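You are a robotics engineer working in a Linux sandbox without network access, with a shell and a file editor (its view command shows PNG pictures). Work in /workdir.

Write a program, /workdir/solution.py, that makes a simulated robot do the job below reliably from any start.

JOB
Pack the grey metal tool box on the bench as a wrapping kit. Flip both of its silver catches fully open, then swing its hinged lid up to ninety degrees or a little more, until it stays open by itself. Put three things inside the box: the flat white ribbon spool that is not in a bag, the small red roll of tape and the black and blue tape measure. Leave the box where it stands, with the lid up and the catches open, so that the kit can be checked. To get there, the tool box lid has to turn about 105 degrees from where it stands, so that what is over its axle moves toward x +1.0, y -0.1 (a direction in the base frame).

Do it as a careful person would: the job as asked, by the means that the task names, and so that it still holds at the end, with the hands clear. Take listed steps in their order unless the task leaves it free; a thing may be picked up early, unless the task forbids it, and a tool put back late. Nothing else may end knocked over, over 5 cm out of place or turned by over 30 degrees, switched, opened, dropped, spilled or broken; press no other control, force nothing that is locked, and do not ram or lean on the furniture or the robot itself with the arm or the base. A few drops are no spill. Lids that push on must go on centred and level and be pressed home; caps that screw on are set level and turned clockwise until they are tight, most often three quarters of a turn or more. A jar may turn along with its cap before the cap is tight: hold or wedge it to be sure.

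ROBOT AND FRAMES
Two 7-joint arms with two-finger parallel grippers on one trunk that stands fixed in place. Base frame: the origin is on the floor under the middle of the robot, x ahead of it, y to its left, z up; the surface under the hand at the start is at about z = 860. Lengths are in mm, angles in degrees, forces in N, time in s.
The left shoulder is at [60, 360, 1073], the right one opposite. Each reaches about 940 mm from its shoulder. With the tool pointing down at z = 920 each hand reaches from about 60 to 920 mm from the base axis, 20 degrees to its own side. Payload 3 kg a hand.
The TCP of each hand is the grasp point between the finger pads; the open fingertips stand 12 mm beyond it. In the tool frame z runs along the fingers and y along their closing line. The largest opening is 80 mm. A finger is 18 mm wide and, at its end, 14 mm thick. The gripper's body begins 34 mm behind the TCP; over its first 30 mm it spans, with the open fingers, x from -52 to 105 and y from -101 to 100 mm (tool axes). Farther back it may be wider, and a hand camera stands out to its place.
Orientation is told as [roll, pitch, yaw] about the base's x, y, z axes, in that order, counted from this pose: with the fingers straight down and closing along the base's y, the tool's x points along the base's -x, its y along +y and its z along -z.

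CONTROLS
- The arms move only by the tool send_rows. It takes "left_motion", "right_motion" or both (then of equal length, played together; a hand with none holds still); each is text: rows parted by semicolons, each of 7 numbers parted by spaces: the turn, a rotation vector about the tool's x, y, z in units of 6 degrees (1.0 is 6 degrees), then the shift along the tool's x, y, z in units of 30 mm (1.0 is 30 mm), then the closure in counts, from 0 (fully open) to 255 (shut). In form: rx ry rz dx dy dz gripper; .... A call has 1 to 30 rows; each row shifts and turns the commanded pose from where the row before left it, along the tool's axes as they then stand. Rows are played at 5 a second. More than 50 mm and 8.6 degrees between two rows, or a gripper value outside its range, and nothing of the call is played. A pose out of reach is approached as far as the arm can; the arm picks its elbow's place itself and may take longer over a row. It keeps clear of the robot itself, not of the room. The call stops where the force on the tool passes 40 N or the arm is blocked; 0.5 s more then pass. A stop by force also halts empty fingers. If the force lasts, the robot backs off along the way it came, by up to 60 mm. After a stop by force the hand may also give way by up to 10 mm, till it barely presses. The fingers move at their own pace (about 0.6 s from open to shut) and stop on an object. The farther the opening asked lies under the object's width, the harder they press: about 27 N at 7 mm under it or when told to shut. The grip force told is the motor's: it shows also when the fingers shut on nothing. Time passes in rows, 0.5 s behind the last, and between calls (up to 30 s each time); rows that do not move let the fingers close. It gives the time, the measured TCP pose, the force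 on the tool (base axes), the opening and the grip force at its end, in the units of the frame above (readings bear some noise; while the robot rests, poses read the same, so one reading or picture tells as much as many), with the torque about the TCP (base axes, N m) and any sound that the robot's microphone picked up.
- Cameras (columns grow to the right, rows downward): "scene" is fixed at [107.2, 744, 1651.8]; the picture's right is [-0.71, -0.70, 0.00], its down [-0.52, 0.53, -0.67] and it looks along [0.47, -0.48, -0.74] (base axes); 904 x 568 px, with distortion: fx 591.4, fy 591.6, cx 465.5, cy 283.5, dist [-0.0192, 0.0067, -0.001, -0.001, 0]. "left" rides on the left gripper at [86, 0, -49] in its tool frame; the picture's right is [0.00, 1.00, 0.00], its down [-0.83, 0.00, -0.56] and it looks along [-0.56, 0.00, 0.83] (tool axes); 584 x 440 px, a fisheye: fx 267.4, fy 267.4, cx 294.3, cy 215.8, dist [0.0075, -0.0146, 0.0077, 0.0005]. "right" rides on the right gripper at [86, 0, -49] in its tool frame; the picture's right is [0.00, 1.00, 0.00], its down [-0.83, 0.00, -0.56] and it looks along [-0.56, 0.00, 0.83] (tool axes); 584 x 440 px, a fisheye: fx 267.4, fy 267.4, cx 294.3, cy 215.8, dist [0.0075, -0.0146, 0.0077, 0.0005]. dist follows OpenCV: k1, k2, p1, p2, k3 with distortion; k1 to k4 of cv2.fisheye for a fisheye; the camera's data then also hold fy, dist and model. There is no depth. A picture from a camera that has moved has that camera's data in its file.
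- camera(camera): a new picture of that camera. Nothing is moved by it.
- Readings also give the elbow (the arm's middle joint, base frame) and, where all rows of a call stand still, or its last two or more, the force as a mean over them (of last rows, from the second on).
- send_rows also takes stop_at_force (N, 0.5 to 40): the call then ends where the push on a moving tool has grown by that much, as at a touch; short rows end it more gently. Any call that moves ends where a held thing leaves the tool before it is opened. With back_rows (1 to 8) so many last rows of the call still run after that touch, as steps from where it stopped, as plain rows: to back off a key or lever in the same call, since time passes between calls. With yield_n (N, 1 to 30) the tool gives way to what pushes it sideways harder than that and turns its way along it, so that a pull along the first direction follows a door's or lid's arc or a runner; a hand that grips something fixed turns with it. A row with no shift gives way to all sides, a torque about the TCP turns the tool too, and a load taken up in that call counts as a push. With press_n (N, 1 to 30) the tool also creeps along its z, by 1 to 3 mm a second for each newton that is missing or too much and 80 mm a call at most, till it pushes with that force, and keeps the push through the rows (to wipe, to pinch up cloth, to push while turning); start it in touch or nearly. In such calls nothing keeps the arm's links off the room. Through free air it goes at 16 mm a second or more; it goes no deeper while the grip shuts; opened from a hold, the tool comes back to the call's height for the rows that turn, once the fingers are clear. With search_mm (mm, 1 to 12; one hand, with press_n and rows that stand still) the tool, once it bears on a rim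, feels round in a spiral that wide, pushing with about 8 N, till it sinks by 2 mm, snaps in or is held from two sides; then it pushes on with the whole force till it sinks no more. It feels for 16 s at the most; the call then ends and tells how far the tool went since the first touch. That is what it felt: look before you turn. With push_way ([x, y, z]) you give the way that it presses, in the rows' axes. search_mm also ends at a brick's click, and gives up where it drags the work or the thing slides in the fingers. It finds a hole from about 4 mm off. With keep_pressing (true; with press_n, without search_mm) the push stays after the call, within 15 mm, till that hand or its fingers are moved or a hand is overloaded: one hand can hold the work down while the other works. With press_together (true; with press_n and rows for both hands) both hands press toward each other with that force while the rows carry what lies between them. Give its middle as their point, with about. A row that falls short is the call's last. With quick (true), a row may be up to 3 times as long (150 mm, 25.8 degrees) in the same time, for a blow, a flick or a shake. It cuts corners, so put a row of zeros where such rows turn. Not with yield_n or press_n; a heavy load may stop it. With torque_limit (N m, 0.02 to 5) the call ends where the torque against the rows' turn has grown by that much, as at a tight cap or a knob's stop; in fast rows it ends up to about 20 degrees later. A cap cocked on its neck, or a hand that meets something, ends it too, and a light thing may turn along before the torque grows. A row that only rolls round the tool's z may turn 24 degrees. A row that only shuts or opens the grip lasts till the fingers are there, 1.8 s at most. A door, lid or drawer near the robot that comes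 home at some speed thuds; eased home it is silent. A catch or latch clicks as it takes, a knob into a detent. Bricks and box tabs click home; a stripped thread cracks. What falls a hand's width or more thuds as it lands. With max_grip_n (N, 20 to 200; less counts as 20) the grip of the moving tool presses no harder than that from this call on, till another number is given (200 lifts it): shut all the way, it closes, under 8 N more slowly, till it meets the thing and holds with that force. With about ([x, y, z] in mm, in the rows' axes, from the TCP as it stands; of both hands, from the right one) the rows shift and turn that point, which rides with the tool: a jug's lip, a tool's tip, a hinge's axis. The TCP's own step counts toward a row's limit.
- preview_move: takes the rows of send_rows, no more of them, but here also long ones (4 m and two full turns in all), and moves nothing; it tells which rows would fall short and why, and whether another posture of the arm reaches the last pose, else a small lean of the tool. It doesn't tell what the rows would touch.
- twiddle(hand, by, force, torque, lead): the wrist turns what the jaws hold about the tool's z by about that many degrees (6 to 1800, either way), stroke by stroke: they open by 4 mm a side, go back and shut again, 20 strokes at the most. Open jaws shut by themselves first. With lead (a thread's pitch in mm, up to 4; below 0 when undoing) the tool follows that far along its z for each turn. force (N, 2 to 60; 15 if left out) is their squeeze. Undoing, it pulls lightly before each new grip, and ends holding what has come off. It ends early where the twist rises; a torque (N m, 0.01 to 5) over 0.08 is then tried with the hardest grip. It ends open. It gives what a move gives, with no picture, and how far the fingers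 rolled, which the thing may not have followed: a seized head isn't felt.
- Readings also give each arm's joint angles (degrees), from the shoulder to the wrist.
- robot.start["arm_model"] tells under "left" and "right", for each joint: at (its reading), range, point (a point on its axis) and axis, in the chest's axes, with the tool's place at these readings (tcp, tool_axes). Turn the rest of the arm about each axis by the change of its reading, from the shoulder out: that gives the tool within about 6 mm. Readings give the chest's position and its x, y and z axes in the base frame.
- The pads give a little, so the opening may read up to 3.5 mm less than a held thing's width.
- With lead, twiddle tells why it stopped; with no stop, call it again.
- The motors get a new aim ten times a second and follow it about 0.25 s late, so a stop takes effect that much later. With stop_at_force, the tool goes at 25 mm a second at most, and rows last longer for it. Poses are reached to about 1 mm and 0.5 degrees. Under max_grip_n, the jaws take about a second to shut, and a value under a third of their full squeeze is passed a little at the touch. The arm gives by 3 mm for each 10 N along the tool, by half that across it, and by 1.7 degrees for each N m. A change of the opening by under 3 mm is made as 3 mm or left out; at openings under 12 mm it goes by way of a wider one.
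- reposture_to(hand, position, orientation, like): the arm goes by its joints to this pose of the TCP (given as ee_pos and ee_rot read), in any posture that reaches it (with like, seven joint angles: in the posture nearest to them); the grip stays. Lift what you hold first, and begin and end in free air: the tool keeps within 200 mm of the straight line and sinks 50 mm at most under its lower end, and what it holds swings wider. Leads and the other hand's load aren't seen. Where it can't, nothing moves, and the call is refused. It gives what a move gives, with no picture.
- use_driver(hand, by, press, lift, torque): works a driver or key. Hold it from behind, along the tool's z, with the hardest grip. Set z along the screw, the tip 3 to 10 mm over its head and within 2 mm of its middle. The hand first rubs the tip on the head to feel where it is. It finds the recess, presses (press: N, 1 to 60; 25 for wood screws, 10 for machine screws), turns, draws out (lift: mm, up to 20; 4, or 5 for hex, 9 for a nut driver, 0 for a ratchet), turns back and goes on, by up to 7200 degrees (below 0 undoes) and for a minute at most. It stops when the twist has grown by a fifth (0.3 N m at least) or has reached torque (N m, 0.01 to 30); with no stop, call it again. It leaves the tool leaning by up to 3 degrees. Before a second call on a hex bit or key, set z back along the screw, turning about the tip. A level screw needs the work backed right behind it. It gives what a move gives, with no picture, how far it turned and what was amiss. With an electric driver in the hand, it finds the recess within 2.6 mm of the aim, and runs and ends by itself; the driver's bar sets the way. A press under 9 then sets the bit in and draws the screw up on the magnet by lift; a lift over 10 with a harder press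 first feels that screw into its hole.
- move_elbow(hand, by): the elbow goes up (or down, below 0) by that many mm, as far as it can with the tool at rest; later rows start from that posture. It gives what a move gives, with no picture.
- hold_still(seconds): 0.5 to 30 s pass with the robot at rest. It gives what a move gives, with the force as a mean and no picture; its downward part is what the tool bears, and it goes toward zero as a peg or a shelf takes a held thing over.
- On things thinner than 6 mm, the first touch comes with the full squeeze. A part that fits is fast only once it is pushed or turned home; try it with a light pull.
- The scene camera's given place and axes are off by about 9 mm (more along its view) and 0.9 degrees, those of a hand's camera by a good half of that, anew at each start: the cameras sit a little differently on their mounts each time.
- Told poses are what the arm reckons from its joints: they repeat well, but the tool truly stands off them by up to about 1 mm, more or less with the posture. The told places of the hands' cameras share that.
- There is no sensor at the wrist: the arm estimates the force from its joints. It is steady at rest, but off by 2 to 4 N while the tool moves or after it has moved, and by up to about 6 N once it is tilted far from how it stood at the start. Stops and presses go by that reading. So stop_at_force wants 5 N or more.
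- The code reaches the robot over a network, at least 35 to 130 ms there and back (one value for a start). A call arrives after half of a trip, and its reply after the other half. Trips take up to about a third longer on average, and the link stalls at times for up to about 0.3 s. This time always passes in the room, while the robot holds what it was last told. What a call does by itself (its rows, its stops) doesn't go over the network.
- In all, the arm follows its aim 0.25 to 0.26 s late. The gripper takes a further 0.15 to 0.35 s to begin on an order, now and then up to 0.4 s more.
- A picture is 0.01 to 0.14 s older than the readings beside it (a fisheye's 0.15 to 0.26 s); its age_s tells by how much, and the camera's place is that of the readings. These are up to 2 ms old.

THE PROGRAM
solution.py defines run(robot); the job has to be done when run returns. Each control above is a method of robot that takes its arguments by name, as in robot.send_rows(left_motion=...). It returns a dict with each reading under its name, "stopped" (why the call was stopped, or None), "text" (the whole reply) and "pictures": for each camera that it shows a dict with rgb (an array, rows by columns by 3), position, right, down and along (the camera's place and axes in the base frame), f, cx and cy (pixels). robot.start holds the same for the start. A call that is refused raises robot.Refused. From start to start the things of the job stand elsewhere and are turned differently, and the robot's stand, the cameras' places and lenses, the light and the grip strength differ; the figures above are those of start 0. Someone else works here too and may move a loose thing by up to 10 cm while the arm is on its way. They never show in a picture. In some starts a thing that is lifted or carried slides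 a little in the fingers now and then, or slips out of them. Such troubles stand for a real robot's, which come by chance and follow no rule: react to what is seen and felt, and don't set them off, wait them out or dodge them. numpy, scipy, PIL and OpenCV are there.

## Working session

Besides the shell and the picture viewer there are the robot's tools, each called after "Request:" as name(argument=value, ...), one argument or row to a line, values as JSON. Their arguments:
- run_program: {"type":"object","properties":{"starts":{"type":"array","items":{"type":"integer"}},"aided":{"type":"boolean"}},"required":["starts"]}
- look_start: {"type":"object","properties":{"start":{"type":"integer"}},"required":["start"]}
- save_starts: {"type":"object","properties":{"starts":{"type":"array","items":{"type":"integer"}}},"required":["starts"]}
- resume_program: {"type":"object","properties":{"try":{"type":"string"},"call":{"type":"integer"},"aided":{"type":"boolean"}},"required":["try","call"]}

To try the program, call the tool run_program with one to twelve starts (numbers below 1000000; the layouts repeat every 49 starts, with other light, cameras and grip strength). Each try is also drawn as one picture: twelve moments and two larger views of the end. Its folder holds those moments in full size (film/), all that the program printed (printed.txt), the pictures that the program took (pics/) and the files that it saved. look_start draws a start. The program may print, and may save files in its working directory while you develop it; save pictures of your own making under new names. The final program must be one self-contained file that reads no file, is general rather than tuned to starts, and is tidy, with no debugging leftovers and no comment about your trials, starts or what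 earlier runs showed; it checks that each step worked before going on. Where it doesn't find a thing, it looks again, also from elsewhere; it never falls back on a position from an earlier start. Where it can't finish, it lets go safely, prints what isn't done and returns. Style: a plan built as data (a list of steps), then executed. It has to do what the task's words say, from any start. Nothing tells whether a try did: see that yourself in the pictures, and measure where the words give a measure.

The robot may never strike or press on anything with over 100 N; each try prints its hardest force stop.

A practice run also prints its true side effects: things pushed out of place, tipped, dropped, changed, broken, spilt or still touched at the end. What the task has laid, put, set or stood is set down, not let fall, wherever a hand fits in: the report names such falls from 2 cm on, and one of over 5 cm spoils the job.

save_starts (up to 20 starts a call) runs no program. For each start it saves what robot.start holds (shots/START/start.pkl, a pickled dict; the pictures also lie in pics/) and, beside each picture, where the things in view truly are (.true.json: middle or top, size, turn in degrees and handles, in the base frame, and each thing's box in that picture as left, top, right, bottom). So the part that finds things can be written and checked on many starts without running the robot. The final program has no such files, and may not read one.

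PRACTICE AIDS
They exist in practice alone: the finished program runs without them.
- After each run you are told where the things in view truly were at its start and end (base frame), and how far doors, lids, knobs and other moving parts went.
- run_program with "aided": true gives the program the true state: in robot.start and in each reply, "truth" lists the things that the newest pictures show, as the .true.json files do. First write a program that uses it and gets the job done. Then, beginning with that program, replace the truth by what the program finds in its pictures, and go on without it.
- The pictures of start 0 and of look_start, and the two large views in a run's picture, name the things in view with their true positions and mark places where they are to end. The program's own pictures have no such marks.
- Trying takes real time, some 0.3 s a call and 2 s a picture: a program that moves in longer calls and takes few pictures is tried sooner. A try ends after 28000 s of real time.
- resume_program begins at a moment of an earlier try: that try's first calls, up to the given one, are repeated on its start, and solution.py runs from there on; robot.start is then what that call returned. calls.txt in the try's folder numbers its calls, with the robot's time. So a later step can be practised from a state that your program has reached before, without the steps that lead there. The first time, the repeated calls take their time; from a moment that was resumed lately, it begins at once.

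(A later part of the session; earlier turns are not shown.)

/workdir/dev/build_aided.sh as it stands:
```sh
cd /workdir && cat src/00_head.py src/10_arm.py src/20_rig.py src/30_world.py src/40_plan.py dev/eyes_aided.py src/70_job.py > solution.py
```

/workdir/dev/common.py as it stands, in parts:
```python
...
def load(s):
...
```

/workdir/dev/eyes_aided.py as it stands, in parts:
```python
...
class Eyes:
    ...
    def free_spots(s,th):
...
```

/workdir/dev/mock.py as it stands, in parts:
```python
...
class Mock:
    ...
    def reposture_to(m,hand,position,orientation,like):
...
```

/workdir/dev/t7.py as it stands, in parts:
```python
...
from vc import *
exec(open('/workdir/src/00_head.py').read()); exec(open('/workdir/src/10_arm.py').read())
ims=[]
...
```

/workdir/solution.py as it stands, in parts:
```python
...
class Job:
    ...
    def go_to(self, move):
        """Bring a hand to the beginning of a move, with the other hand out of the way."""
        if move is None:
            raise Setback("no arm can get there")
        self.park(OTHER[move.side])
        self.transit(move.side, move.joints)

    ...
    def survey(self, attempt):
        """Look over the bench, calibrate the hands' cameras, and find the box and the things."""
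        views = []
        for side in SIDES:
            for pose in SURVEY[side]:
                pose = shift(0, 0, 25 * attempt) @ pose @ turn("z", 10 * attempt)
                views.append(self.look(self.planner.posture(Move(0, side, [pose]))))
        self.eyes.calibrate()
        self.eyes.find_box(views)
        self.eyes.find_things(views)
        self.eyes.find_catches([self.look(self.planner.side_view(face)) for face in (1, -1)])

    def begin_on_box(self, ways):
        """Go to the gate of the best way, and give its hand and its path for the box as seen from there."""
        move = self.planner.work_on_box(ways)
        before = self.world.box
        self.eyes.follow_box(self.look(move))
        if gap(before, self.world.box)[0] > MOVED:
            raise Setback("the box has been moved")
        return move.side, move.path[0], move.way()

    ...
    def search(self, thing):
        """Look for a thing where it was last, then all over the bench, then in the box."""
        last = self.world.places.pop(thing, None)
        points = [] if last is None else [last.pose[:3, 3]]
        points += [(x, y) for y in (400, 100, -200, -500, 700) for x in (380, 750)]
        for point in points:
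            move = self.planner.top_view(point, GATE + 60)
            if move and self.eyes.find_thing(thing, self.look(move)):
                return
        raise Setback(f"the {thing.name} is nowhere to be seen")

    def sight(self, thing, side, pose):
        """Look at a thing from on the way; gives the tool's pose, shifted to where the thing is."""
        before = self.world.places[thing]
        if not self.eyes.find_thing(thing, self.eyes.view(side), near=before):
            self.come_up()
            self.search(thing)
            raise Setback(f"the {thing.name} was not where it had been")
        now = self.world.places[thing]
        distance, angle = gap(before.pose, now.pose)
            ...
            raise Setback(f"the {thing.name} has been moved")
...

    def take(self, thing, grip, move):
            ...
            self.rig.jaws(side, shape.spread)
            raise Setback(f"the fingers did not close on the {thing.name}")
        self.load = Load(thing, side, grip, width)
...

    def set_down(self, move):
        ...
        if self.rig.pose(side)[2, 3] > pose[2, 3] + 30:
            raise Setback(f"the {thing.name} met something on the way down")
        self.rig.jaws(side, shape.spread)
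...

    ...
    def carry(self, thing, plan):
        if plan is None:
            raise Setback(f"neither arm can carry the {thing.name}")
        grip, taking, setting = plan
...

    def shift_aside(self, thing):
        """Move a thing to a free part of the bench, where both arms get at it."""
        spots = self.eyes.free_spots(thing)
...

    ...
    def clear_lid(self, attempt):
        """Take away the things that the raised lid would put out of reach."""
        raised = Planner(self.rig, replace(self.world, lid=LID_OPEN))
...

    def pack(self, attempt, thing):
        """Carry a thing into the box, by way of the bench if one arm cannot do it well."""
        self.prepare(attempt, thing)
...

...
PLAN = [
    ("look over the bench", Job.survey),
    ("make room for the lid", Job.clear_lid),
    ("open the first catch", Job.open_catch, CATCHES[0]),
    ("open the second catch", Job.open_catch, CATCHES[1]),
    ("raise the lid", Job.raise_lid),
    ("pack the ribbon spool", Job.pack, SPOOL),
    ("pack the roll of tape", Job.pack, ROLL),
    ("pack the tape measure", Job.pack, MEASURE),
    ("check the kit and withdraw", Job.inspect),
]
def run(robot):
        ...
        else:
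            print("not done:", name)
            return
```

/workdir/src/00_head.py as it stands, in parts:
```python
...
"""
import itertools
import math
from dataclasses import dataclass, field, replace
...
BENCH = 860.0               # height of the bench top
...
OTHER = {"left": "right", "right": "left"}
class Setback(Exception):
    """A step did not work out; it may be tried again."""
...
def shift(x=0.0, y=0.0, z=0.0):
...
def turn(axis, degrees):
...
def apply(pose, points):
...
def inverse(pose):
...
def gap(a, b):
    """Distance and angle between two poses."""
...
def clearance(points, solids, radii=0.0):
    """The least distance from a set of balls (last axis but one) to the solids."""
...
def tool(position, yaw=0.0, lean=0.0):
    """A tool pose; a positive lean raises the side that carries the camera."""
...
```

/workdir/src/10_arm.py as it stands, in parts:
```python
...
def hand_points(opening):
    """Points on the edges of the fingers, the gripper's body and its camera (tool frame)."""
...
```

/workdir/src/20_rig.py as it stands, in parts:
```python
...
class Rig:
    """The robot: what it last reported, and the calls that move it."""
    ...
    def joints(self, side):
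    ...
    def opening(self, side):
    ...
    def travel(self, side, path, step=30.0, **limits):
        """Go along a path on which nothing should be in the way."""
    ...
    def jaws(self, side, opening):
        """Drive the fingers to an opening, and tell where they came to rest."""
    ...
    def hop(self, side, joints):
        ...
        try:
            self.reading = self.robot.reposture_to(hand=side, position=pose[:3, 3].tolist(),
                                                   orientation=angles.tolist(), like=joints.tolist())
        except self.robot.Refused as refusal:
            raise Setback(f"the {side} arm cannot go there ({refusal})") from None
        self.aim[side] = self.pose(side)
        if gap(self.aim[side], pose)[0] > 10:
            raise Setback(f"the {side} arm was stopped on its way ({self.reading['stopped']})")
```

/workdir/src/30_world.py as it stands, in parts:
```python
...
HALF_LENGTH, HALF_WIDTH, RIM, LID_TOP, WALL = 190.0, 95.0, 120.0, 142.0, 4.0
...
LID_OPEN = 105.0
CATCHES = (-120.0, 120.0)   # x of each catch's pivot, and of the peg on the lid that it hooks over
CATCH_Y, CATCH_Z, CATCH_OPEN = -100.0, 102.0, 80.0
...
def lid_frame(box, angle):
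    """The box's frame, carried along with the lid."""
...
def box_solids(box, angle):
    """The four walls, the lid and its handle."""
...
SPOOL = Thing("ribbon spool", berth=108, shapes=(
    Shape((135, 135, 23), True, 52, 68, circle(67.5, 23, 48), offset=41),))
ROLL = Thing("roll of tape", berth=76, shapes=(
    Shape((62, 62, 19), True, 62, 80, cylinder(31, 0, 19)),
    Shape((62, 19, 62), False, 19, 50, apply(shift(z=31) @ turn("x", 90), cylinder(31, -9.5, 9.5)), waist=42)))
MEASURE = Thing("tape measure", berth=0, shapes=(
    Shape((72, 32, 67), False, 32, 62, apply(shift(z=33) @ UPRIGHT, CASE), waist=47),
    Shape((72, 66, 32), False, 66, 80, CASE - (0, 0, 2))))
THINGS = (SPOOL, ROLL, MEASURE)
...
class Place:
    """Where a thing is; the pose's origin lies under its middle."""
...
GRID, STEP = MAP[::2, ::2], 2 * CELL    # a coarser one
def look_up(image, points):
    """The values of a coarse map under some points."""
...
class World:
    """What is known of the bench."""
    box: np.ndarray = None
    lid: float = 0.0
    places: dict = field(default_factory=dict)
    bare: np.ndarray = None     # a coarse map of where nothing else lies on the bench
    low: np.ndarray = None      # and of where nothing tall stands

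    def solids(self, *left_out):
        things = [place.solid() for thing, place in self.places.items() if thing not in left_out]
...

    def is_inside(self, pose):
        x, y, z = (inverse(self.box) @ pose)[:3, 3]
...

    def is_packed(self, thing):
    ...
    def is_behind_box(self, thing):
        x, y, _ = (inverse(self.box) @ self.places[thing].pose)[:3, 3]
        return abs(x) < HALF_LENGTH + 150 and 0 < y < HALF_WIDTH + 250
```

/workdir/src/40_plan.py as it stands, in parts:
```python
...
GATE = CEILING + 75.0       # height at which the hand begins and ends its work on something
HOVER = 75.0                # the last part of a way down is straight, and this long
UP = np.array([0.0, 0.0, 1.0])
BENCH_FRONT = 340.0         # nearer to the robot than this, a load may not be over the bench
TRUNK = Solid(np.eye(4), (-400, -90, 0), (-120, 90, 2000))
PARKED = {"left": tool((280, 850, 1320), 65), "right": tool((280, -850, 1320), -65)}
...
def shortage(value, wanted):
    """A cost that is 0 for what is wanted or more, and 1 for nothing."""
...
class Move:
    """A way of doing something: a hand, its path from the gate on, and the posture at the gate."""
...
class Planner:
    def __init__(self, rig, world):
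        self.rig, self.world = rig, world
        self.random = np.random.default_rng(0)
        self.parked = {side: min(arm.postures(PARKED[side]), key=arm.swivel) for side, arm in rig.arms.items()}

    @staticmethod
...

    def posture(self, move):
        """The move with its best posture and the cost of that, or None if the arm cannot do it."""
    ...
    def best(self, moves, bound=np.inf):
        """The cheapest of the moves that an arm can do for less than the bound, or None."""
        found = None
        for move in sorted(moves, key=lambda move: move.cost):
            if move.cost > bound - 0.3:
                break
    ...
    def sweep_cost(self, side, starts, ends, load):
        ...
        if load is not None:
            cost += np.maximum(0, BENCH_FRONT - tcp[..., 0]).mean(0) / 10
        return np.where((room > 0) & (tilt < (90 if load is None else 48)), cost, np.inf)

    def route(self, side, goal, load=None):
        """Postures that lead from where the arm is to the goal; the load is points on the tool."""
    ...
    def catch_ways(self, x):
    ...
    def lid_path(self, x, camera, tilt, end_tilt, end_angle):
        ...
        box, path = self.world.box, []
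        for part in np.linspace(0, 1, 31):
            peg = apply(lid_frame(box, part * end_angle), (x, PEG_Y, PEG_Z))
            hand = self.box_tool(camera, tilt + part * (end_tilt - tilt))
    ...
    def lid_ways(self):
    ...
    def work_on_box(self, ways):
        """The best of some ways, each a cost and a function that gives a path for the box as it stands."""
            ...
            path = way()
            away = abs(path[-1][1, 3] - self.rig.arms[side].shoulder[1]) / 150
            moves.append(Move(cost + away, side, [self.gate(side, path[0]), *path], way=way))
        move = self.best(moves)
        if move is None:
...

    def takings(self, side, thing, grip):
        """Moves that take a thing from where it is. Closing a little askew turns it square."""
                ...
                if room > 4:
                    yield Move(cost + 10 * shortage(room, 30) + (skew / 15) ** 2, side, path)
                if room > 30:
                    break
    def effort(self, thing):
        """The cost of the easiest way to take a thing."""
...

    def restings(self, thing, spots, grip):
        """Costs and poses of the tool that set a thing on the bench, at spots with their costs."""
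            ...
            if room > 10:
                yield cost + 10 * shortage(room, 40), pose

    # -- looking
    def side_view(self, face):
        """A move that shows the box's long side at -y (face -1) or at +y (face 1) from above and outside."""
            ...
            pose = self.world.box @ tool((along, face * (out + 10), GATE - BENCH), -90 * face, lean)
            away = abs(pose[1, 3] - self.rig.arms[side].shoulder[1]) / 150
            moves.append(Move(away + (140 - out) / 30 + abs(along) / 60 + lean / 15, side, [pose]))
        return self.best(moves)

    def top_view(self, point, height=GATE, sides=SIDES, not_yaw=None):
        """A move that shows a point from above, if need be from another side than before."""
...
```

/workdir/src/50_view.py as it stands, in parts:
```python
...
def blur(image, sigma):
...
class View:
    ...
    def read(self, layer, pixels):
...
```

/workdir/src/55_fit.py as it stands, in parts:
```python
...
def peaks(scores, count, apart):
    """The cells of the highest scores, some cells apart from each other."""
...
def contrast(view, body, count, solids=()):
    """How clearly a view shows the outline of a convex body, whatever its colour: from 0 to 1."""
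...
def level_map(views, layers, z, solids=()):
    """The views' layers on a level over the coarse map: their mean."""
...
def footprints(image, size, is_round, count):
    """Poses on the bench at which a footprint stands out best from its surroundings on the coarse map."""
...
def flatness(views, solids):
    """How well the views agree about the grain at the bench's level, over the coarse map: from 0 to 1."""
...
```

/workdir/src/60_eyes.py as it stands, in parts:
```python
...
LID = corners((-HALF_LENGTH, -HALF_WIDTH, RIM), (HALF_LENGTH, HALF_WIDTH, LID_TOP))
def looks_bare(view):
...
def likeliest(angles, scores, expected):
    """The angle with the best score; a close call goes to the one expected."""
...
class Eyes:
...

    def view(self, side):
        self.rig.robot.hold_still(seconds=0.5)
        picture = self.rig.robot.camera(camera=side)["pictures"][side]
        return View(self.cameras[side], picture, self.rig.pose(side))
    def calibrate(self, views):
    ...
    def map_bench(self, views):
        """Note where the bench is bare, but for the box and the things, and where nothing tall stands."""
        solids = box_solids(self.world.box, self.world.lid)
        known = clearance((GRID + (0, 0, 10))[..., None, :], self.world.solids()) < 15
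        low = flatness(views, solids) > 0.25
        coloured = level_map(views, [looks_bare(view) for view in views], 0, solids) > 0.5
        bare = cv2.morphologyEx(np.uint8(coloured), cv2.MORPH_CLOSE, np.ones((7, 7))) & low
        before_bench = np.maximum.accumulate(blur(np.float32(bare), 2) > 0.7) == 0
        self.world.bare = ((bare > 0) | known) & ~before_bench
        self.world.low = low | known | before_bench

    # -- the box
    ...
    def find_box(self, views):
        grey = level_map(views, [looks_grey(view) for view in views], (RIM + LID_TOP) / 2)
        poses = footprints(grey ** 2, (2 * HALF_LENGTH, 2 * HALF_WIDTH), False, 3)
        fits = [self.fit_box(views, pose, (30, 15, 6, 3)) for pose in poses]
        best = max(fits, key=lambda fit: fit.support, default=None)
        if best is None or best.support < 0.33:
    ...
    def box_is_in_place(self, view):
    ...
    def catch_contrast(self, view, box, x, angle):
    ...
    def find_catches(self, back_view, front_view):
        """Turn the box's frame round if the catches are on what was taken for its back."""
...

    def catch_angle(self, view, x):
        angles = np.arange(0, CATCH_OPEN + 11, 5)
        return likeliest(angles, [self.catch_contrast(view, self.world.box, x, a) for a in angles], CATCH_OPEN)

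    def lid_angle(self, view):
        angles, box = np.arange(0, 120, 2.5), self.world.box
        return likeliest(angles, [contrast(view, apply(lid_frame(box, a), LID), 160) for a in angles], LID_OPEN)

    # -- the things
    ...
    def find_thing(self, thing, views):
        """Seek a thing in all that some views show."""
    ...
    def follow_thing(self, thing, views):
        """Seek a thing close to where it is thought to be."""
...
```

View /workdir/dev/m0.png

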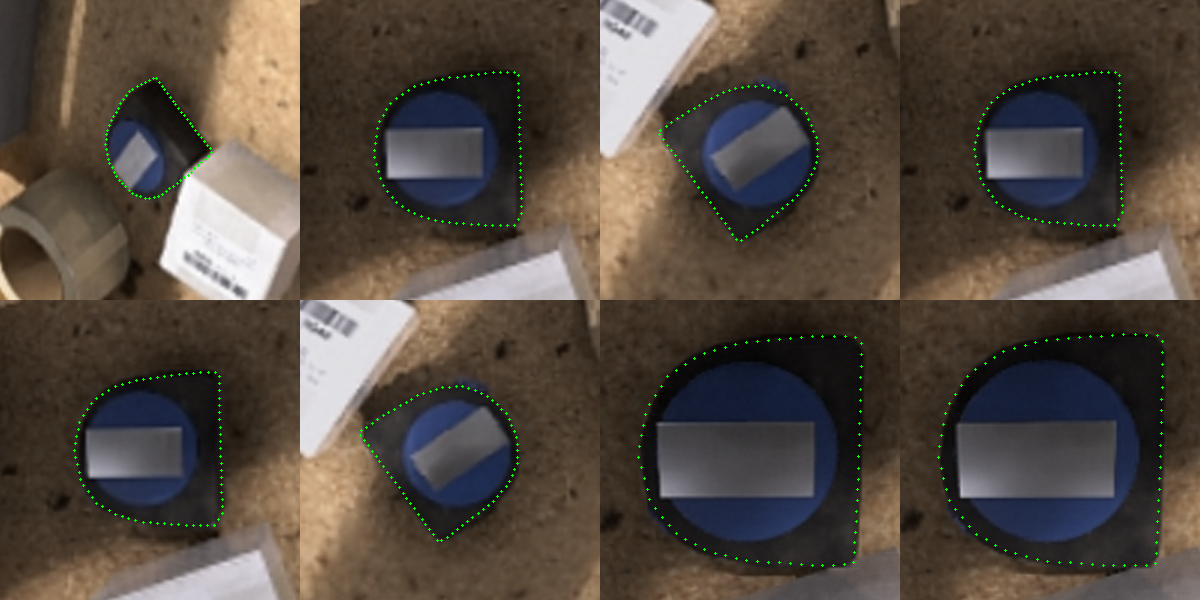

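```bash
cd /workdir && python3 - <<'EOF'
def sub(path, pairs):
    s=open(path).read()
    for a,b in pairs:
        assert s.count(a)==1,(path,a,s.count(a))
        s=s.replace(a,b)
    open(path,'w').write(s)

sub('src/30_world.py',[
('''    lid: float = 0.0
    places: dict = field(default_factory=dict)
    bare: np.ndarray = None     # a coarse map of where nothing else lies on the bench
    low: np.ndarray = None      # and of where nothing tall stands
''','''    lid: float = 0.0
    catches: dict = field(default_factory=dict)
    places: dict = field(default_factory=dict)
    front: float = None         # x of the bench's near edge
    bare: np.ndarray = None     # a coarse map of where nothing else lies on the bench
'''),
('''    def is_inside(self, pose):''','''    def is_mapped(self):
        return self.bare is not None

    def is_catch_open(self, x):
        return self.catches.get(x, 0) >= CATCH_OPEN - 10

    def is_lid_up(self):
        return self.lid >= 92

    def is_inside(self, pose):'''),
('''        x, y, _ = (inverse(self.box) @ self.places[thing].pose)[:3, 3]
        return abs(x) < HALF_LENGTH + 150 and 0 < y < HALF_WIDTH + 250
''','''        if thing not in self.places or self.is_packed(thing):
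            return False
        x, y, _ = (inverse(self.box) @ self.places[thing].pose)[:3, 3]
        return abs(x) < HALF_LENGTH + 150 and 0 < y < HALF_WIDTH + 250
'''),
])

s=open('src/40_plan.py').read()
i=s.index("    def top_view(self")
s=s[:i]+'''    def top_view(self, aim):
        """A move that shows the origin of a pose from above, looking along its x if the arms can."""
        moves, hand, solids = [], hand_points(80), self.world.solids()
        for side, swing, skew, drop in itertools.product(SIDES, (0, 180, 90, -90), (0, 25, -25), (0, 70, 140)):
            wanted = (shift(z=LOOKOUT - drop - aim[2, 3]) @ aim @ turn("z", swing) @ shift(-150)
                      @ turn("z", skew) @ tool((76, 0, 0), 0, 10))
            pose = self.gate(side, wanted)
            if clearance(apply(pose, hand), solids) > 35:
                cost = 5 * (swing != 0) + abs(skew) / 25 + drop / 70 + gap(pose, wanted)[0] / 40
                moves.append(Move(cost + self.remoteness(side, pose) / 2, side, [pose]))
        return self.best(moves)
'''
open('src/40_plan.py','w').write(s)
sub('src/40_plan.py',[
('''BENCH_FRONT = 340.0         # nearer to the robot than this, a load may not be over the bench
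''','''LOOKOUT = GATE + 145.0      # height from which the hand looks down on something
HANDY = (440.0, 50.0, BENCH)    # a place that both arms reach with ease
'''),
('''        self.random = np.random.default_rng(0)
''','''        self.random = np.random.default_rng(0)
        self.failures = []      # moves that did not work out
'''),
('''    def posture(self, move):''','''    def remoteness(self, side, pose):
        """The cost of working to one side of the shoulder."""
        return abs(pose[1, 3] - self.rig.arms[side].shoulder[1]) / 150

    def distrust(self, move):
        """The cost of being like moves that have failed."""
        return 3 * sum(np.less(gap(move.path[-1], failed.path[-1]), (15, 20)).all()
                       for failed in self.failures if failed.side == move.side)

    def posture(self, move):'''),
('''        for move in sorted(moves, key=lambda move: move.cost):
''','''        moves = (replace(move, cost=move.cost + self.distrust(move)) for move in moves)
        for move in sorted(moves, key=lambda move: move.cost):
'''),
('''            cost += np.maximum(0, BENCH_FRONT - tcp[..., 0]).mean(0) / 10
''','''            cost += np.maximum(0, self.world.front + 80 - tcp[..., 0]).mean(0) / 10     # stay over the bench
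'''),
('''        for part in np.linspace(0, 1, 31):
''','''        for part in np.linspace(self.world.lid / end_angle, 1, 31):
'''),
('''            away = abs(path[-1][1, 3] - self.rig.arms[side].shoulder[1]) / 150
            moves.append(Move(cost + away, side, [self.gate(side, path[0]), *path], way=way))
''','''            moves.append(Move(cost + self.remoteness(side, path[-1]), side, [self.gate(side, path[0]), *path], way=way))
'''),
('''    def takings(self, side, thing, grip):''','''    def crowding(self, points):
        """The cost of bringing points of the hand down over the other things on the bench."""
        depth = np.clip(1 - (points[:, 2] - BENCH) / 120, 0.01, 1) ** 2
        taken = ~look_up(self.world.bare, points) & (points[:, 0] > self.world.front)
        return 6 * np.average(taken, weights=depth)

    def takings(self, side, thing, grip):'''),
('''                    yield Move(cost + 10 * shortage(room, 30) + (skew / 15) ** 2, side, path)
''','''                    cost += 10 * shortage(room, 30) + self.crowding(apply(pose, hand)) + (skew / 15) ** 2
                    yield Move(cost, side, path)
'''),
('''    def restings(self, thing, spots, grip):''','''    def free_spots(self, thing):
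        """Costs and places on the bare bench with room for a thing, out of the lid's way."""
        solids = replace(self.world, lid=LID_OPEN).solids(thing)
        room = np.minimum(STEP * cv2.distanceTransform(np.uint8(self.world.bare), cv2.DIST_L2, 5),
                          clearance(GRID[..., None, :] + np.outer((10, 130, 250), UP), solids))
        room -= thing.shapes[0].size[0] / 2
        costs = 5 * shortage(room, 70) + np.linalg.norm(GRID - HANDY, axis=-1) / 100
        return [(costs[cell], *GRID[cell][:2]) for cell in peaks((room > 15) / (1 + costs), 3, 15)]

    def restings(self, thing, spots, grip):'''),
('''                yield cost + 10 * shortage(room, 40), pose
''','''                yield cost + 10 * shortage(room, 40) + self.crowding(apply(pose, hand)), pose
'''),
('''            away = abs(pose[1, 3] - self.rig.arms[side].shoulder[1]) / 150
            moves.append(Move(away + (140 - out) / 30 + abs(along) / 60 + lean / 15, side, [pose]))
''','''            cost = self.remoteness(side, pose) + (140 - out) / 30 + abs(along) / 60 + lean / 15
            moves.append(Move(cost, side, [pose]))
'''),
])

sub('src/60_eyes.py',[
('''        """Note where the bench is bare, but for the box and the things, and where nothing tall stands."""
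        solids = box_solids(self.world.box, self.world.lid)
        known = clearance((GRID + (0, 0, 10))[..., None, :], self.world.solids()) < 15
        low = flatness(views, solids) > 0.25
        coloured = level_map(views, [looks_bare(view) for view in views], 0, solids) > 0.5
        bare = cv2.morphologyEx(np.uint8(coloured), cv2.MORPH_CLOSE, np.ones((7, 7))) & low
        before_bench = np.maximum.accumulate(blur(np.float32(bare), 2) > 0.7) == 0
        self.world.bare = ((bare > 0) | known) & ~before_bench
        self.world.low = low | known | before_bench
''','''        """Note where the bench begins, and where it is bare but for the box and the things."""
        solids = self.world.solids()
        coloured = level_map(views, [looks_bare(view) for view in views], 0, solids) > 0.5
        bare = cv2.morphologyEx(np.uint8(coloured), cv2.MORPH_CLOSE, np.ones((7, 7))) > 0
        bare &= flatness(views, solids) > 0.25
        shares = bare.mean(1)
        self.world.front = GRID[np.argmax(shares > shares.max() / 3), 0, 0]
        known = clearance((GRID + 10 * UP)[..., None, :], solids) < 15
        self.world.bare = (bare | known) & (GRID[..., 0] >= self.world.front)
'''),
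('''        poses = footprints(grey ** 2, (2 * HALF_LENGTH, 2 * HALF_WIDTH), False, 3)
''','''        poses = footprints(grey ** 2, (2 * HALF_LENGTH, 2 * HALF_WIDTH), False, 3)
        poses += [] if self.world.box is None else [self.world.box]
'''),
('''    def catch_angle(self, view, x):
        angles = np.arange(0, CATCH_OPEN + 11, 5)
        return likeliest(angles, [self.catch_contrast(view, self.world.box, x, a) for a in angles], CATCH_OPEN)

    def lid_angle(self, view):
        angles, box = np.arange(0, 120, 2.5), self.world.box
        return likeliest(angles, [contrast(view, apply(lid_frame(box, a), LID), 160) for a in angles], LID_OPEN)
''','''    def read_catch(self, view, x):
        angles = np.arange(0, CATCH_OPEN + 11, 5)
        scores = [self.catch_contrast(view, self.world.box, x, angle) for angle in angles]
        self.world.catches[x] = likeliest(angles, scores, CATCH_OPEN)

    def read_lid(self, views):
        angles = np.array([0, *range(15, 120)])
        bodies = (apply(lid_frame(self.world.box, angle), LID) for angle in angles)
        scores = [np.mean([contrast(view, body, 160) for view in views]) for body in bodies]
        self.world.lid = likeliest(angles, scores, self.world.lid)
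'''),
])

s=open('src/20_rig.py').read()
s=s.replace('''        try:
            self.reading = self.robot.reposture_to(hand=side, position=pose[:3, 3].tolist(),
                                                   orientation=angles.tolist(), like=joints.tolist())
        except self.robot.Refused as refusal:
            raise Setback(f"the {side} arm cannot go there ({refusal})") from None
''','''        self.reading = self.robot.reposture_to(hand=side, position=pose[:3, 3].tolist(),
                                               orientation=angles.tolist(), like=joints.tolist())
''')
open('src/20_rig.py','w').write(s)
EOF
cat > src/70_job.py <<'EOF'

# ---------------------------------------------------------------- the job

SURVEY = {
    "left": [tool((400, 300, 1320), 0, 14), tool((620, 430, 1270), -90, 15), tool((540, 140, 1190), 70, 10)],
    "right": [tool((430, -270, 1380), 0, 14), tool((580, -520, 1330), 80, 10), tool((480, 30, 1190), -50, 25),
              tool((480, 30, 1260), 70, 10)],
}
SWEEP = [shift(x, y) @ turn("z", yaw) for y in (500, 180, -140, -460) for x, yaw in ((340, -20), (680, 20))]
MOVED = 20.0        # what is found farther than this from where it was expected needs a new plan
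ATTEMPTS, ROUNDS = 4, 2


@dataclass
class Load:
    """What a hand holds, and the move that took it."""
    thing: Thing
    grip: np.ndarray
    taking: Move


class Job:
    def __init__(self, robot):
        self.rig, self.world = Rig(robot), World()
        self.planner = Planner(self.rig, self.world)
        self.eyes = Eyes(self.rig, self.world)
        self.load = None
        self.move = None        # the move that was begun last
        self.way_out = None     # the path that leads back up, while the hand of that move is down at its work
        self.doubted = set()    # the things whose places have to be looked at anew

    # -- getting about

    def come_up(self):
        if self.way_out:
            side = self.move.side
            ahead = [pose for pose in self.way_out[:-1] if pose[2, 3] > self.rig.pose(side)[2, 3]]
            self.rig.travel(side, ahead + self.way_out[-1:])
            self.way_out = None

    def transit(self, side, joints):
        self.come_up()
        points = None
        if self.load and self.load.taking.side == side:
            points = apply(inverse(self.load.grip), self.world.places[self.load.thing].shape.points())
        for hop in self.planner.route(side, joints, points):
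            self.rig.hop(side, hop)
            self.check_load()

    def park(self, side):
        if gap(self.rig.pose(side), PARKED[side])[0] > 20:
            self.transit(side, self.planner.parked[side])

    def go_to(self, move):
        """Bring a hand to the beginning of a move, with the other hand out of the way."""
        if move is None:
            raise Setback("no arm can get there")
        self.come_up()
        self.move = move
        self.park(OTHER[move.side])
        self.transit(move.side, move.joints)

    def look(self, move):
        self.go_to(move)
        return self.eyes.view(move.side)

    def look_down(self, aims):
        """Views from above of those of some aims that an arm can get to."""
        views = []
        for aim in aims:
            try:
                views.append(self.look(self.planner.top_view(aim)))
            except Setback as setback:
                print("a view is left out:", setback)
        if not views:
            raise Setback("no arm can look there")
        return views

    # -- the box

    def survey(self):
        """Look over the bench, calibrate the hands' cameras, and find the box and the things."""
        jitter = turn("z", 8 * (len(self.planner.failures) % 3))
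        views = [self.look(self.planner.posture(Move(0, side, [pose @ jitter])))
                 for side in SIDES for pose in SURVEY[side]]
        self.eyes.calibrate(views)
        self.eyes.find_box(views)
        views += [self.look(self.planner.side_view(face)) for face in (1, -1)]
        self.eyes.find_box(views)
        self.eyes.find_catches(*views[-2:])
        self.doubted = {thing for thing in THINGS if not self.eyes.find_thing(thing, views)}
        self.eyes.map_bench(views)

    def box_aims(self):
        return [self.world.box, self.world.box @ turn("z", 180)]

    def check_box(self):
        """Look down on the box from both ends, for its place and the angle of its lid; gives the views."""
        views = self.look_down(self.box_aims())
        for _ in range(2):
            self.eyes.find_box(views)
            self.eyes.read_lid(views)
        return views

    def begin_on_box(self, ways):
        """Go to the gate of the best way; gives its hand, its gate and its path for the box as it now stands."""
        move, before = self.planner.work_on_box(ways), self.world.box
        if not self.eyes.box_is_in_place(self.look(move)):
            self.check_box()
            if gap(before, self.world.box)[0] > MOVED:
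                raise Setback("the box has been moved")
            self.go_to(move)
        return move.side, move.path[0], move.way()

    def open_catch(self, x):
        side, gate, (above, first, *stroke) = self.begin_on_box(self.planner.catch_ways(x))
        self.way_out = [above, gate]
        self.rig.travel(side, [above])
        self.rig.travel(side, [first], stop_at_force=10)
        self.rig.move(side, stroke, stop_at_force=15)
        self.way_out = [shift(z=75) @ self.rig.pose(side), gate]
        self.eyes.read_catch(self.look(self.planner.side_view(-1)), x)

    def raise_lid(self):
        side, gate, (before, *swing, after) = self.begin_on_box(self.planner.lid_ways())
        self.rig.jaws(side, 28)
        self.way_out = [before, gate]
        self.rig.travel(side, [before])
        self.rig.travel(side, swing[:1], stop_at_force=10)
        if 3 < self.rig.jaws(side, 0) < 10:
            self.rig.move(side, swing[1:])
            reached = min(range(len(swing)), key=lambda k: gap(swing[k], self.rig.pose(side))[0])
            if reached < len(swing) - 3:    # the lid would not stay up: ease it back down
                self.rig.move(side, swing[reached::-1])
            else:
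                self.world.lid, self.way_out = LID_OPEN, [after @ inverse(swing[-1]) @ self.rig.pose(side)]
        self.rig.jaws(side, 28)
        self.come_up()
        self.check_box()

    # -- the things

    def check_load(self):
        """Make sure that the fingers still hold what they took."""
        if self.load:
            thing, side = self.load.thing, self.load.taking.side
            place = self.world.places[thing]
            if self.rig.opening(side) < place.shape.width / 2:
                place.pose, self.load = shift(*self.rig.pose(side)[:2, 3], BENCH), None
                raise Setback(f"the {thing.name} has slipped out")

    def search(self, thing):
        """Look for a thing from two sides where it was last, and then all over the bench."""
        last, views = self.world.places.pop(thing, None), []
        stages = [SWEEP + self.box_aims()]
        if last:
            yaws = self.planner.random.uniform(30, 70, 2) * (1, -1)
            near = [shift(*last.pose[:3, 3]) @ turn("z", yaw) for yaw in yaws]
            stages.insert(0, self.box_aims() if self.world.is_inside(last.pose) else near)
        for aims in stages:
            views += self.look_down(aims)
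            if self.eyes.find_thing(thing, views):
                return
        raise Setback(f"the {thing.name} is nowhere to be seen")

    def locate(self, thing):
        """Be sure of where a thing is."""
        if thing in self.doubted or thing not in self.world.places:
            self.search(thing)
            self.doubted.discard(thing)

    def sight(self, thing, side, pose):
        """Look at a thing from on the way; gives the tool's pose, shifted to where the thing is."""
        before, places = self.world.places[thing].pose, self.world.places
        if not self.eyes.follow_thing(thing, [self.eyes.view(side)]) or gap(before, places[thing].pose)[0] > MOVED:
            raise Setback(f"the {thing.name} is not where it was")
        return places[thing].pose @ inverse(before) @ pose

    def take(self, thing, grip, move):
        side, shape = move.side, self.world.places[thing].shape
        gate, _, pose = move.path
        self.go_to(move)
        self.doubted.add(thing)
        pose = self.sight(thing, side, pose)
        self.way_out = [gate]
        self.rig.travel(side, [pose @ shift(z=-HOVER)], stop_at_force=15)
        pose = self.sight(thing, side, pose)
        hover = pose @ shift(z=-HOVER)
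        self.rig.jaws(side, shape.spread)
        self.way_out = [hover, gate]
        self.rig.travel(side, [hover, pose], stop_at_force=8)
        if abs(self.rig.jaws(side, 0) - shape.width) > 7:
            self.rig.jaws(side, shape.spread)
            raise Setback(f"the fingers did not close on the {thing.name}")
        self.load = Load(thing, grip, replace(move, path=[gate, hover, pose]))
        self.come_up()
        self.check_load()

    def set_down(self, move):
        """Lower the load until it touches, let go, and see that it stands there."""
        side, thing, grip = move.side, self.load.thing, self.load.grip
        shape = self.world.places[thing].shape
        gate, above, pose = move.path
        self.go_to(move)
        self.way_out = [above, gate]
        self.rig.travel(side, [above])
        self.rig.move(side, [shift(z=12) @ pose], stop_at_force=7)
        self.check_load()
        touched = not self.rig.move(side, [shift(z=-10) @ pose], step=2.5, stop_at_force=6)
        self.check_load()
        if not touched:
            raise Setback(f"the {thing.name} found nothing to rest on")
        if self.rig.pose(side)[2, 3] > pose[2, 3] + 30:
            raise Setback(f"the {thing.name} met something on the way down")
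        self.rig.jaws(side, shape.spread)
        self.world.places[thing], self.load = Place(shape, pose @ inverse(grip)), None
        self.come_up()
        if self.eyes.follow_thing(thing, [self.eyes.view(side)]):
            self.doubted.discard(thing)
        self.locate(thing)

    def carry(self, thing, plan):
        if plan is None:
            raise Setback(f"neither arm can carry the {thing.name}")
        grip, taking, setting = plan
        self.take(thing, grip, taking)
        self.set_down(setting)

    def shift_aside(self, thing):
        """Move a thing to a free part of the bench, where both arms get at it."""
        spots = self.planner.free_spots(thing)
        self.carry(thing, self.planner.carry(thing, partial(self.planner.restings, thing, spots)))

    def clear_lid(self):
        """Take away the things that the raised lid would put out of reach."""
        raised = Planner(self.rig, replace(self.world, lid=LID_OPEN))
        for thing in THINGS:
            if self.world.is_behind_box(thing):
                self.locate(thing)
                if raised.effort(thing) > self.planner.effort(thing) + 3:
                    self.shift_aside(thing)

    def pack(self, thing):
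        """Carry a thing into the box, by way of the bench if one arm cannot do it well."""
        self.locate(thing)
        if not self.world.is_packed(thing):
            stowings = partial(self.planner.stowings, thing)
            plan = self.planner.carry(thing, stowings, bound=9)
            if plan is None:
                self.shift_aside(thing)
                plan = self.planner.carry(thing, stowings)
            self.carry(thing, plan)

    def inspect(self):
        """Look at the catches, the lid and the things once more; what is amiss is done again."""
        front = self.look(self.planner.side_view(-1))
        views = self.check_box()
        for x in CATCHES:
            self.eyes.read_catch(front, x)
        self.doubted = {thing for thing in THINGS
                        if not (self.eyes.follow_thing(thing, views) or self.eyes.find_thing(thing, views))}

    def withdraw(self):
        for side in SIDES:
            self.park(side)

    # -- working through the plan

    def is_done(self, step):
        return step.goal(self.world, *step.details) and not self.doubted.intersection(step.details)

    def attempt(self, step):
        """Try a step once, with empty hands; tells whether it worked."""
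        try:
            if self.load:
                self.set_down(self.load.taking)
                self.check_box()
            step.action(self, *step.details)
            if step.goal and not self.is_done(step):
                raise Setback("the pictures do not show it done")
            return True
        except (Setback, self.rig.robot.Refused) as setback:
            print(f"setback ({step.name}): {setback}")
            if self.move:
                self.planner.failures.append(self.move)
            with contextlib.suppress(Setback):
                self.check_load()
            return False

    def do(self, step):
        return step.goal and self.is_done(step) or any(self.attempt(step) for _ in range(ATTEMPTS))


@dataclass
class Step:
    name: str
    action: callable
    goal: callable = None   # tells from what is known of the world whether the step is done
    details: tuple = ()
    vital: bool = False     # the later steps must not be tried without it


PLAN = [
    Step("look over the bench", Job.survey, World.is_mapped, vital=True),
    Step("make room for the lid", Job.clear_lid),
    Step("open the first catch", Job.open_catch, World.is_catch_open, CATCHES[:1], vital=True),
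    Step("open the second catch", Job.open_catch, World.is_catch_open, CATCHES[1:], vital=True),
    Step("raise the lid", Job.raise_lid, World.is_lid_up, vital=True),
    Step("pack the ribbon spool", Job.pack, World.is_packed, (SPOOL,)),
    Step("pack the roll of tape", Job.pack, World.is_packed, (ROLL,)),
    Step("pack the tape measure", Job.pack, World.is_packed, (MEASURE,)),
    Step("check the kit", Job.inspect),
]
FINISH = Step("take the hands away", Job.withdraw)


def run(robot):
    job = Job(robot)
    for _ in range(ROUNDS):
        for step in PLAN:
            if not job.do(step) and step.vital:
                break
        undone = [step for step in PLAN if step.goal and not job.is_done(step)]
        if not undone:
            break
    if not job.do(FINISH):
        undone.append(FINISH)
    print("not done: " + ", ".join(step.name for step in undone) if undone else "the kit is packed")
EOF
python3 - <<'EOF'
s=open('/workdir/src/00_head.py').read()
s=s.replace("import itertools\n","import contextlib\nimport itertools\n")
open('/workdir/src/00_head.py','w').write(s)
s=open('/workdir/src/60_eyes.py').read()
s=s.replace('''    def view(self, side):
''','''    def view(self, side):
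        self.rig.jaws(side, 80)
''')
open('/workdir/src/60_eyes.py','w').write(s)
EOF
cat dev/mock.py
```

```text
"""Kinematic mock: runs the job with true places and measures clearances to the real clutter."""
import sys,time,copy; sys.path.insert(0,'/workdir/dev')
from common import load
import glob,json
exec(''.join(open(f'/workdir/{f}.py').read() for f in ('src/00_head','src/10_arm','src/20_rig','src/30_world','src/40_plan','dev/eyes_aided','src/70_job')))
def alltruth(s):
    st,T=load(s)
    for k in (s+49,s-49):
        if 0<=k<60:
            for n,t in load(k)[1].items(): T.setdefault(n,t)
    return st,T
class Mock:
    mock=1
    class Refused(Exception): pass
    def __init__(m,s):
        st,T=alltruth(s); m.T=T; m.start=dict(st,truth=list(T.values())); m.arms={k:Arm(k,st) for k in SIDES}
        m.q={k:np.array(st[k+'_joint angles']) for k in SIDES}; m.cmd={k:m.arms[k].pose(m.q[k]) for k in SIDES}; m.open=dict.fromkeys(SIDES,80.); m.t=0; m.held=None; m.calls=0
        d=np.array(T['ribbon spool']['centre'][:2])-(927,447); F=shift(*d,BENCH)
        m.clutter={'carton':Solid(F,(955,-210,0),(1265,155,232)),'scanner':Solid(F@shift(880,-410)@turn('z',-160),(-33,-58,0),(33,58,193)),
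          'ptape':Solid(F@shift(854,52),(-56,-56,0),(56,56,72),True),'wbox':Solid(F@shift(698,183)@turn('z',-81),(-42,-43,0),(42,43,61)),
          'monitor':Solid(F,(1150,-500,400),(1300,300,900)),'pink':Solid(F@shift(854,245)@turn('z',-70),(-38,-80,0),(38,80,32)),
          'green':Solid(F@shift(889,584),(-55,-55,0),(55,55,30),True),'strap':Solid(F@shift(799,372)@turn('z',-78),(-71,-77,0),(71,77,18)),
          'clam':Solid(F@shift(1003,341),(-35,-35,0),(35,35,25),True)}
        m.worst={}; m.step=''
    def reading(m):
        r=dict(stopped=None,time_s=round(m.t))
        for k in SIDES:
            p=m.arms[k].pose(m.q[k]); r[k+'_ee_pos']=p[:3,3]; r[k+'_ee_rot']=Rotation.from_matrix((p@DOWN)[:3,:3]).as_euler('xyz',degrees=True); r[k+'_joint angles']=m.q[k]; r[k+'_opening']=m.open[k]
        return r
    def check(m,k,q):
        arm=m.arms[k]; hp=apply(arm.pose(q),hand_points(m.open[k])); b=arm.balls(q)[LIMB_BALLS]
        for n,so in m.clutter.items():
            d=min(so.distance(hp).min(),(so.distance(b)-BALL_RADIUS[LIMB_BALLS]).min())
            if d<m.worst.get(n,(15,))[0]: m.worst[n]=(round(float(d)),m.where())
        if m.held: m.minx=min(getattr(m,'minx',9e9),arm.pose(q)[0,3])
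    def where(m):
        import traceback; return [f.name for f in traceback.extract_stack() if f.name in('open_catch','raise_lid','take','set_down','survey','transit')][-1]
    def hold_still(m,seconds): return m.reading()
    def camera(m,camera): return dict(truth=list(m.T.values()))
    def reposture_to(m,hand,position,orientation,like):
        for q in np.linspace(m.q[hand],like,12): m.check(hand,q)
        m.q[hand]=np.array(like); m.cmd[hand]=m.arms[hand].pose(m.q[hand]); m.t+=3; m.calls+=1; return m.reading()
    def send_rows(m,left_motion=None,right_motion=None,**k):
        side='left' if left_motion else 'right'; m.calls+=1
        for row in (left_motion or right_motion).split(';'):
            v=np.array(row.split(),float); assert np.linalg.norm(v[:3])*6<8.6 and np.linalg.norm(v[3:6])*30<50
            m.cmd[side]=m.cmd[side]@frame(v[3:6]*30,Rotation.from_rotvec(v[:3]*6,degrees=True).as_matrix())
            m.q[side]=m.arms[side].follow(m.q[side][None],[m.cmd[side]])[0][-1,0]; m.t+=.2
            assert m.arms[side].slack(m.q[side])>0,('slack',m.where(),m.q[side])
            m.check(side,m.q[side]); want=80*(1-v[6]/255)
            if want>5:
                if m.held and m.held[0]==side:
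                    _,n,g=m.held; p=m.cmd[side]@g; m.T[n]=dict(m.T[n],centre=list(p[:3,3]),foot_top_z=[p[2,3]+3],yaw=math.degrees(math.atan2(p[1,0],p[0,0]))); m.held=None
                m.open[side]=want
            elif m.open[side]>10 and not m.held and m.where()=='take':
                for th,n in TRUE_NAMES.items():
                    t=m.T[n]
                    if math.dist(t['centre'][:2],m.cmd[side][:2,3])<45:
                        m.held=(side,n,inverse(m.cmd[side])@shift(*t['centre'][:2],BENCH)@turn('z',t['yaw'])); m.open[side]=th.shapes[0].width
                        m.notes.append(f"{side[0]}{n[:3]} l{math.degrees(math.acos(min(1,-m.cmd[side][2,2]))):.0f}")
            elif m.where()=='raise_lid': m.open[side]=6; m.T['tool box lid']=dict(m.T['tool box lid'],now=105)
            if m.where()=='open_catch':
                for n in('left tool box catch','right tool box catch'): m.T[n]=dict(m.T[n],now=80)
        return m.reading()
if __name__=='__main__':
    import io,contextlib,traceback
    for s in map(int,sys.argv[1:]):
        t0=time.time(); out=io.StringIO()
        try:
            m=Mock(s); m.notes=[]
            for n in ['tool box lid','left tool box catch','right tool box catch']: 
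                if n not in m.T:
                    B=shift(*m.T['tool box']['centre'][:2],BENCH)@turn('z',m.T['tool box']['yaw']); m.T[n]=dict(name=n,now=0,pivot=apply(B,(-120 if 'left' in n else 120,-100,102)))
            with contextlib.redirect_stdout(out): run(m)
        except Exception: traceback.print_exc(limit=-3)
        print(s,f'cpu {time.time()-t0:.0f}s sim {m.t:.0f}s calls {m.calls}',m.notes,m.worst,'minx',round(getattr(m,'minx',0)),[l for l in out.getvalue().split('\n') if l and not l.startswith('done')],flush=True)
```

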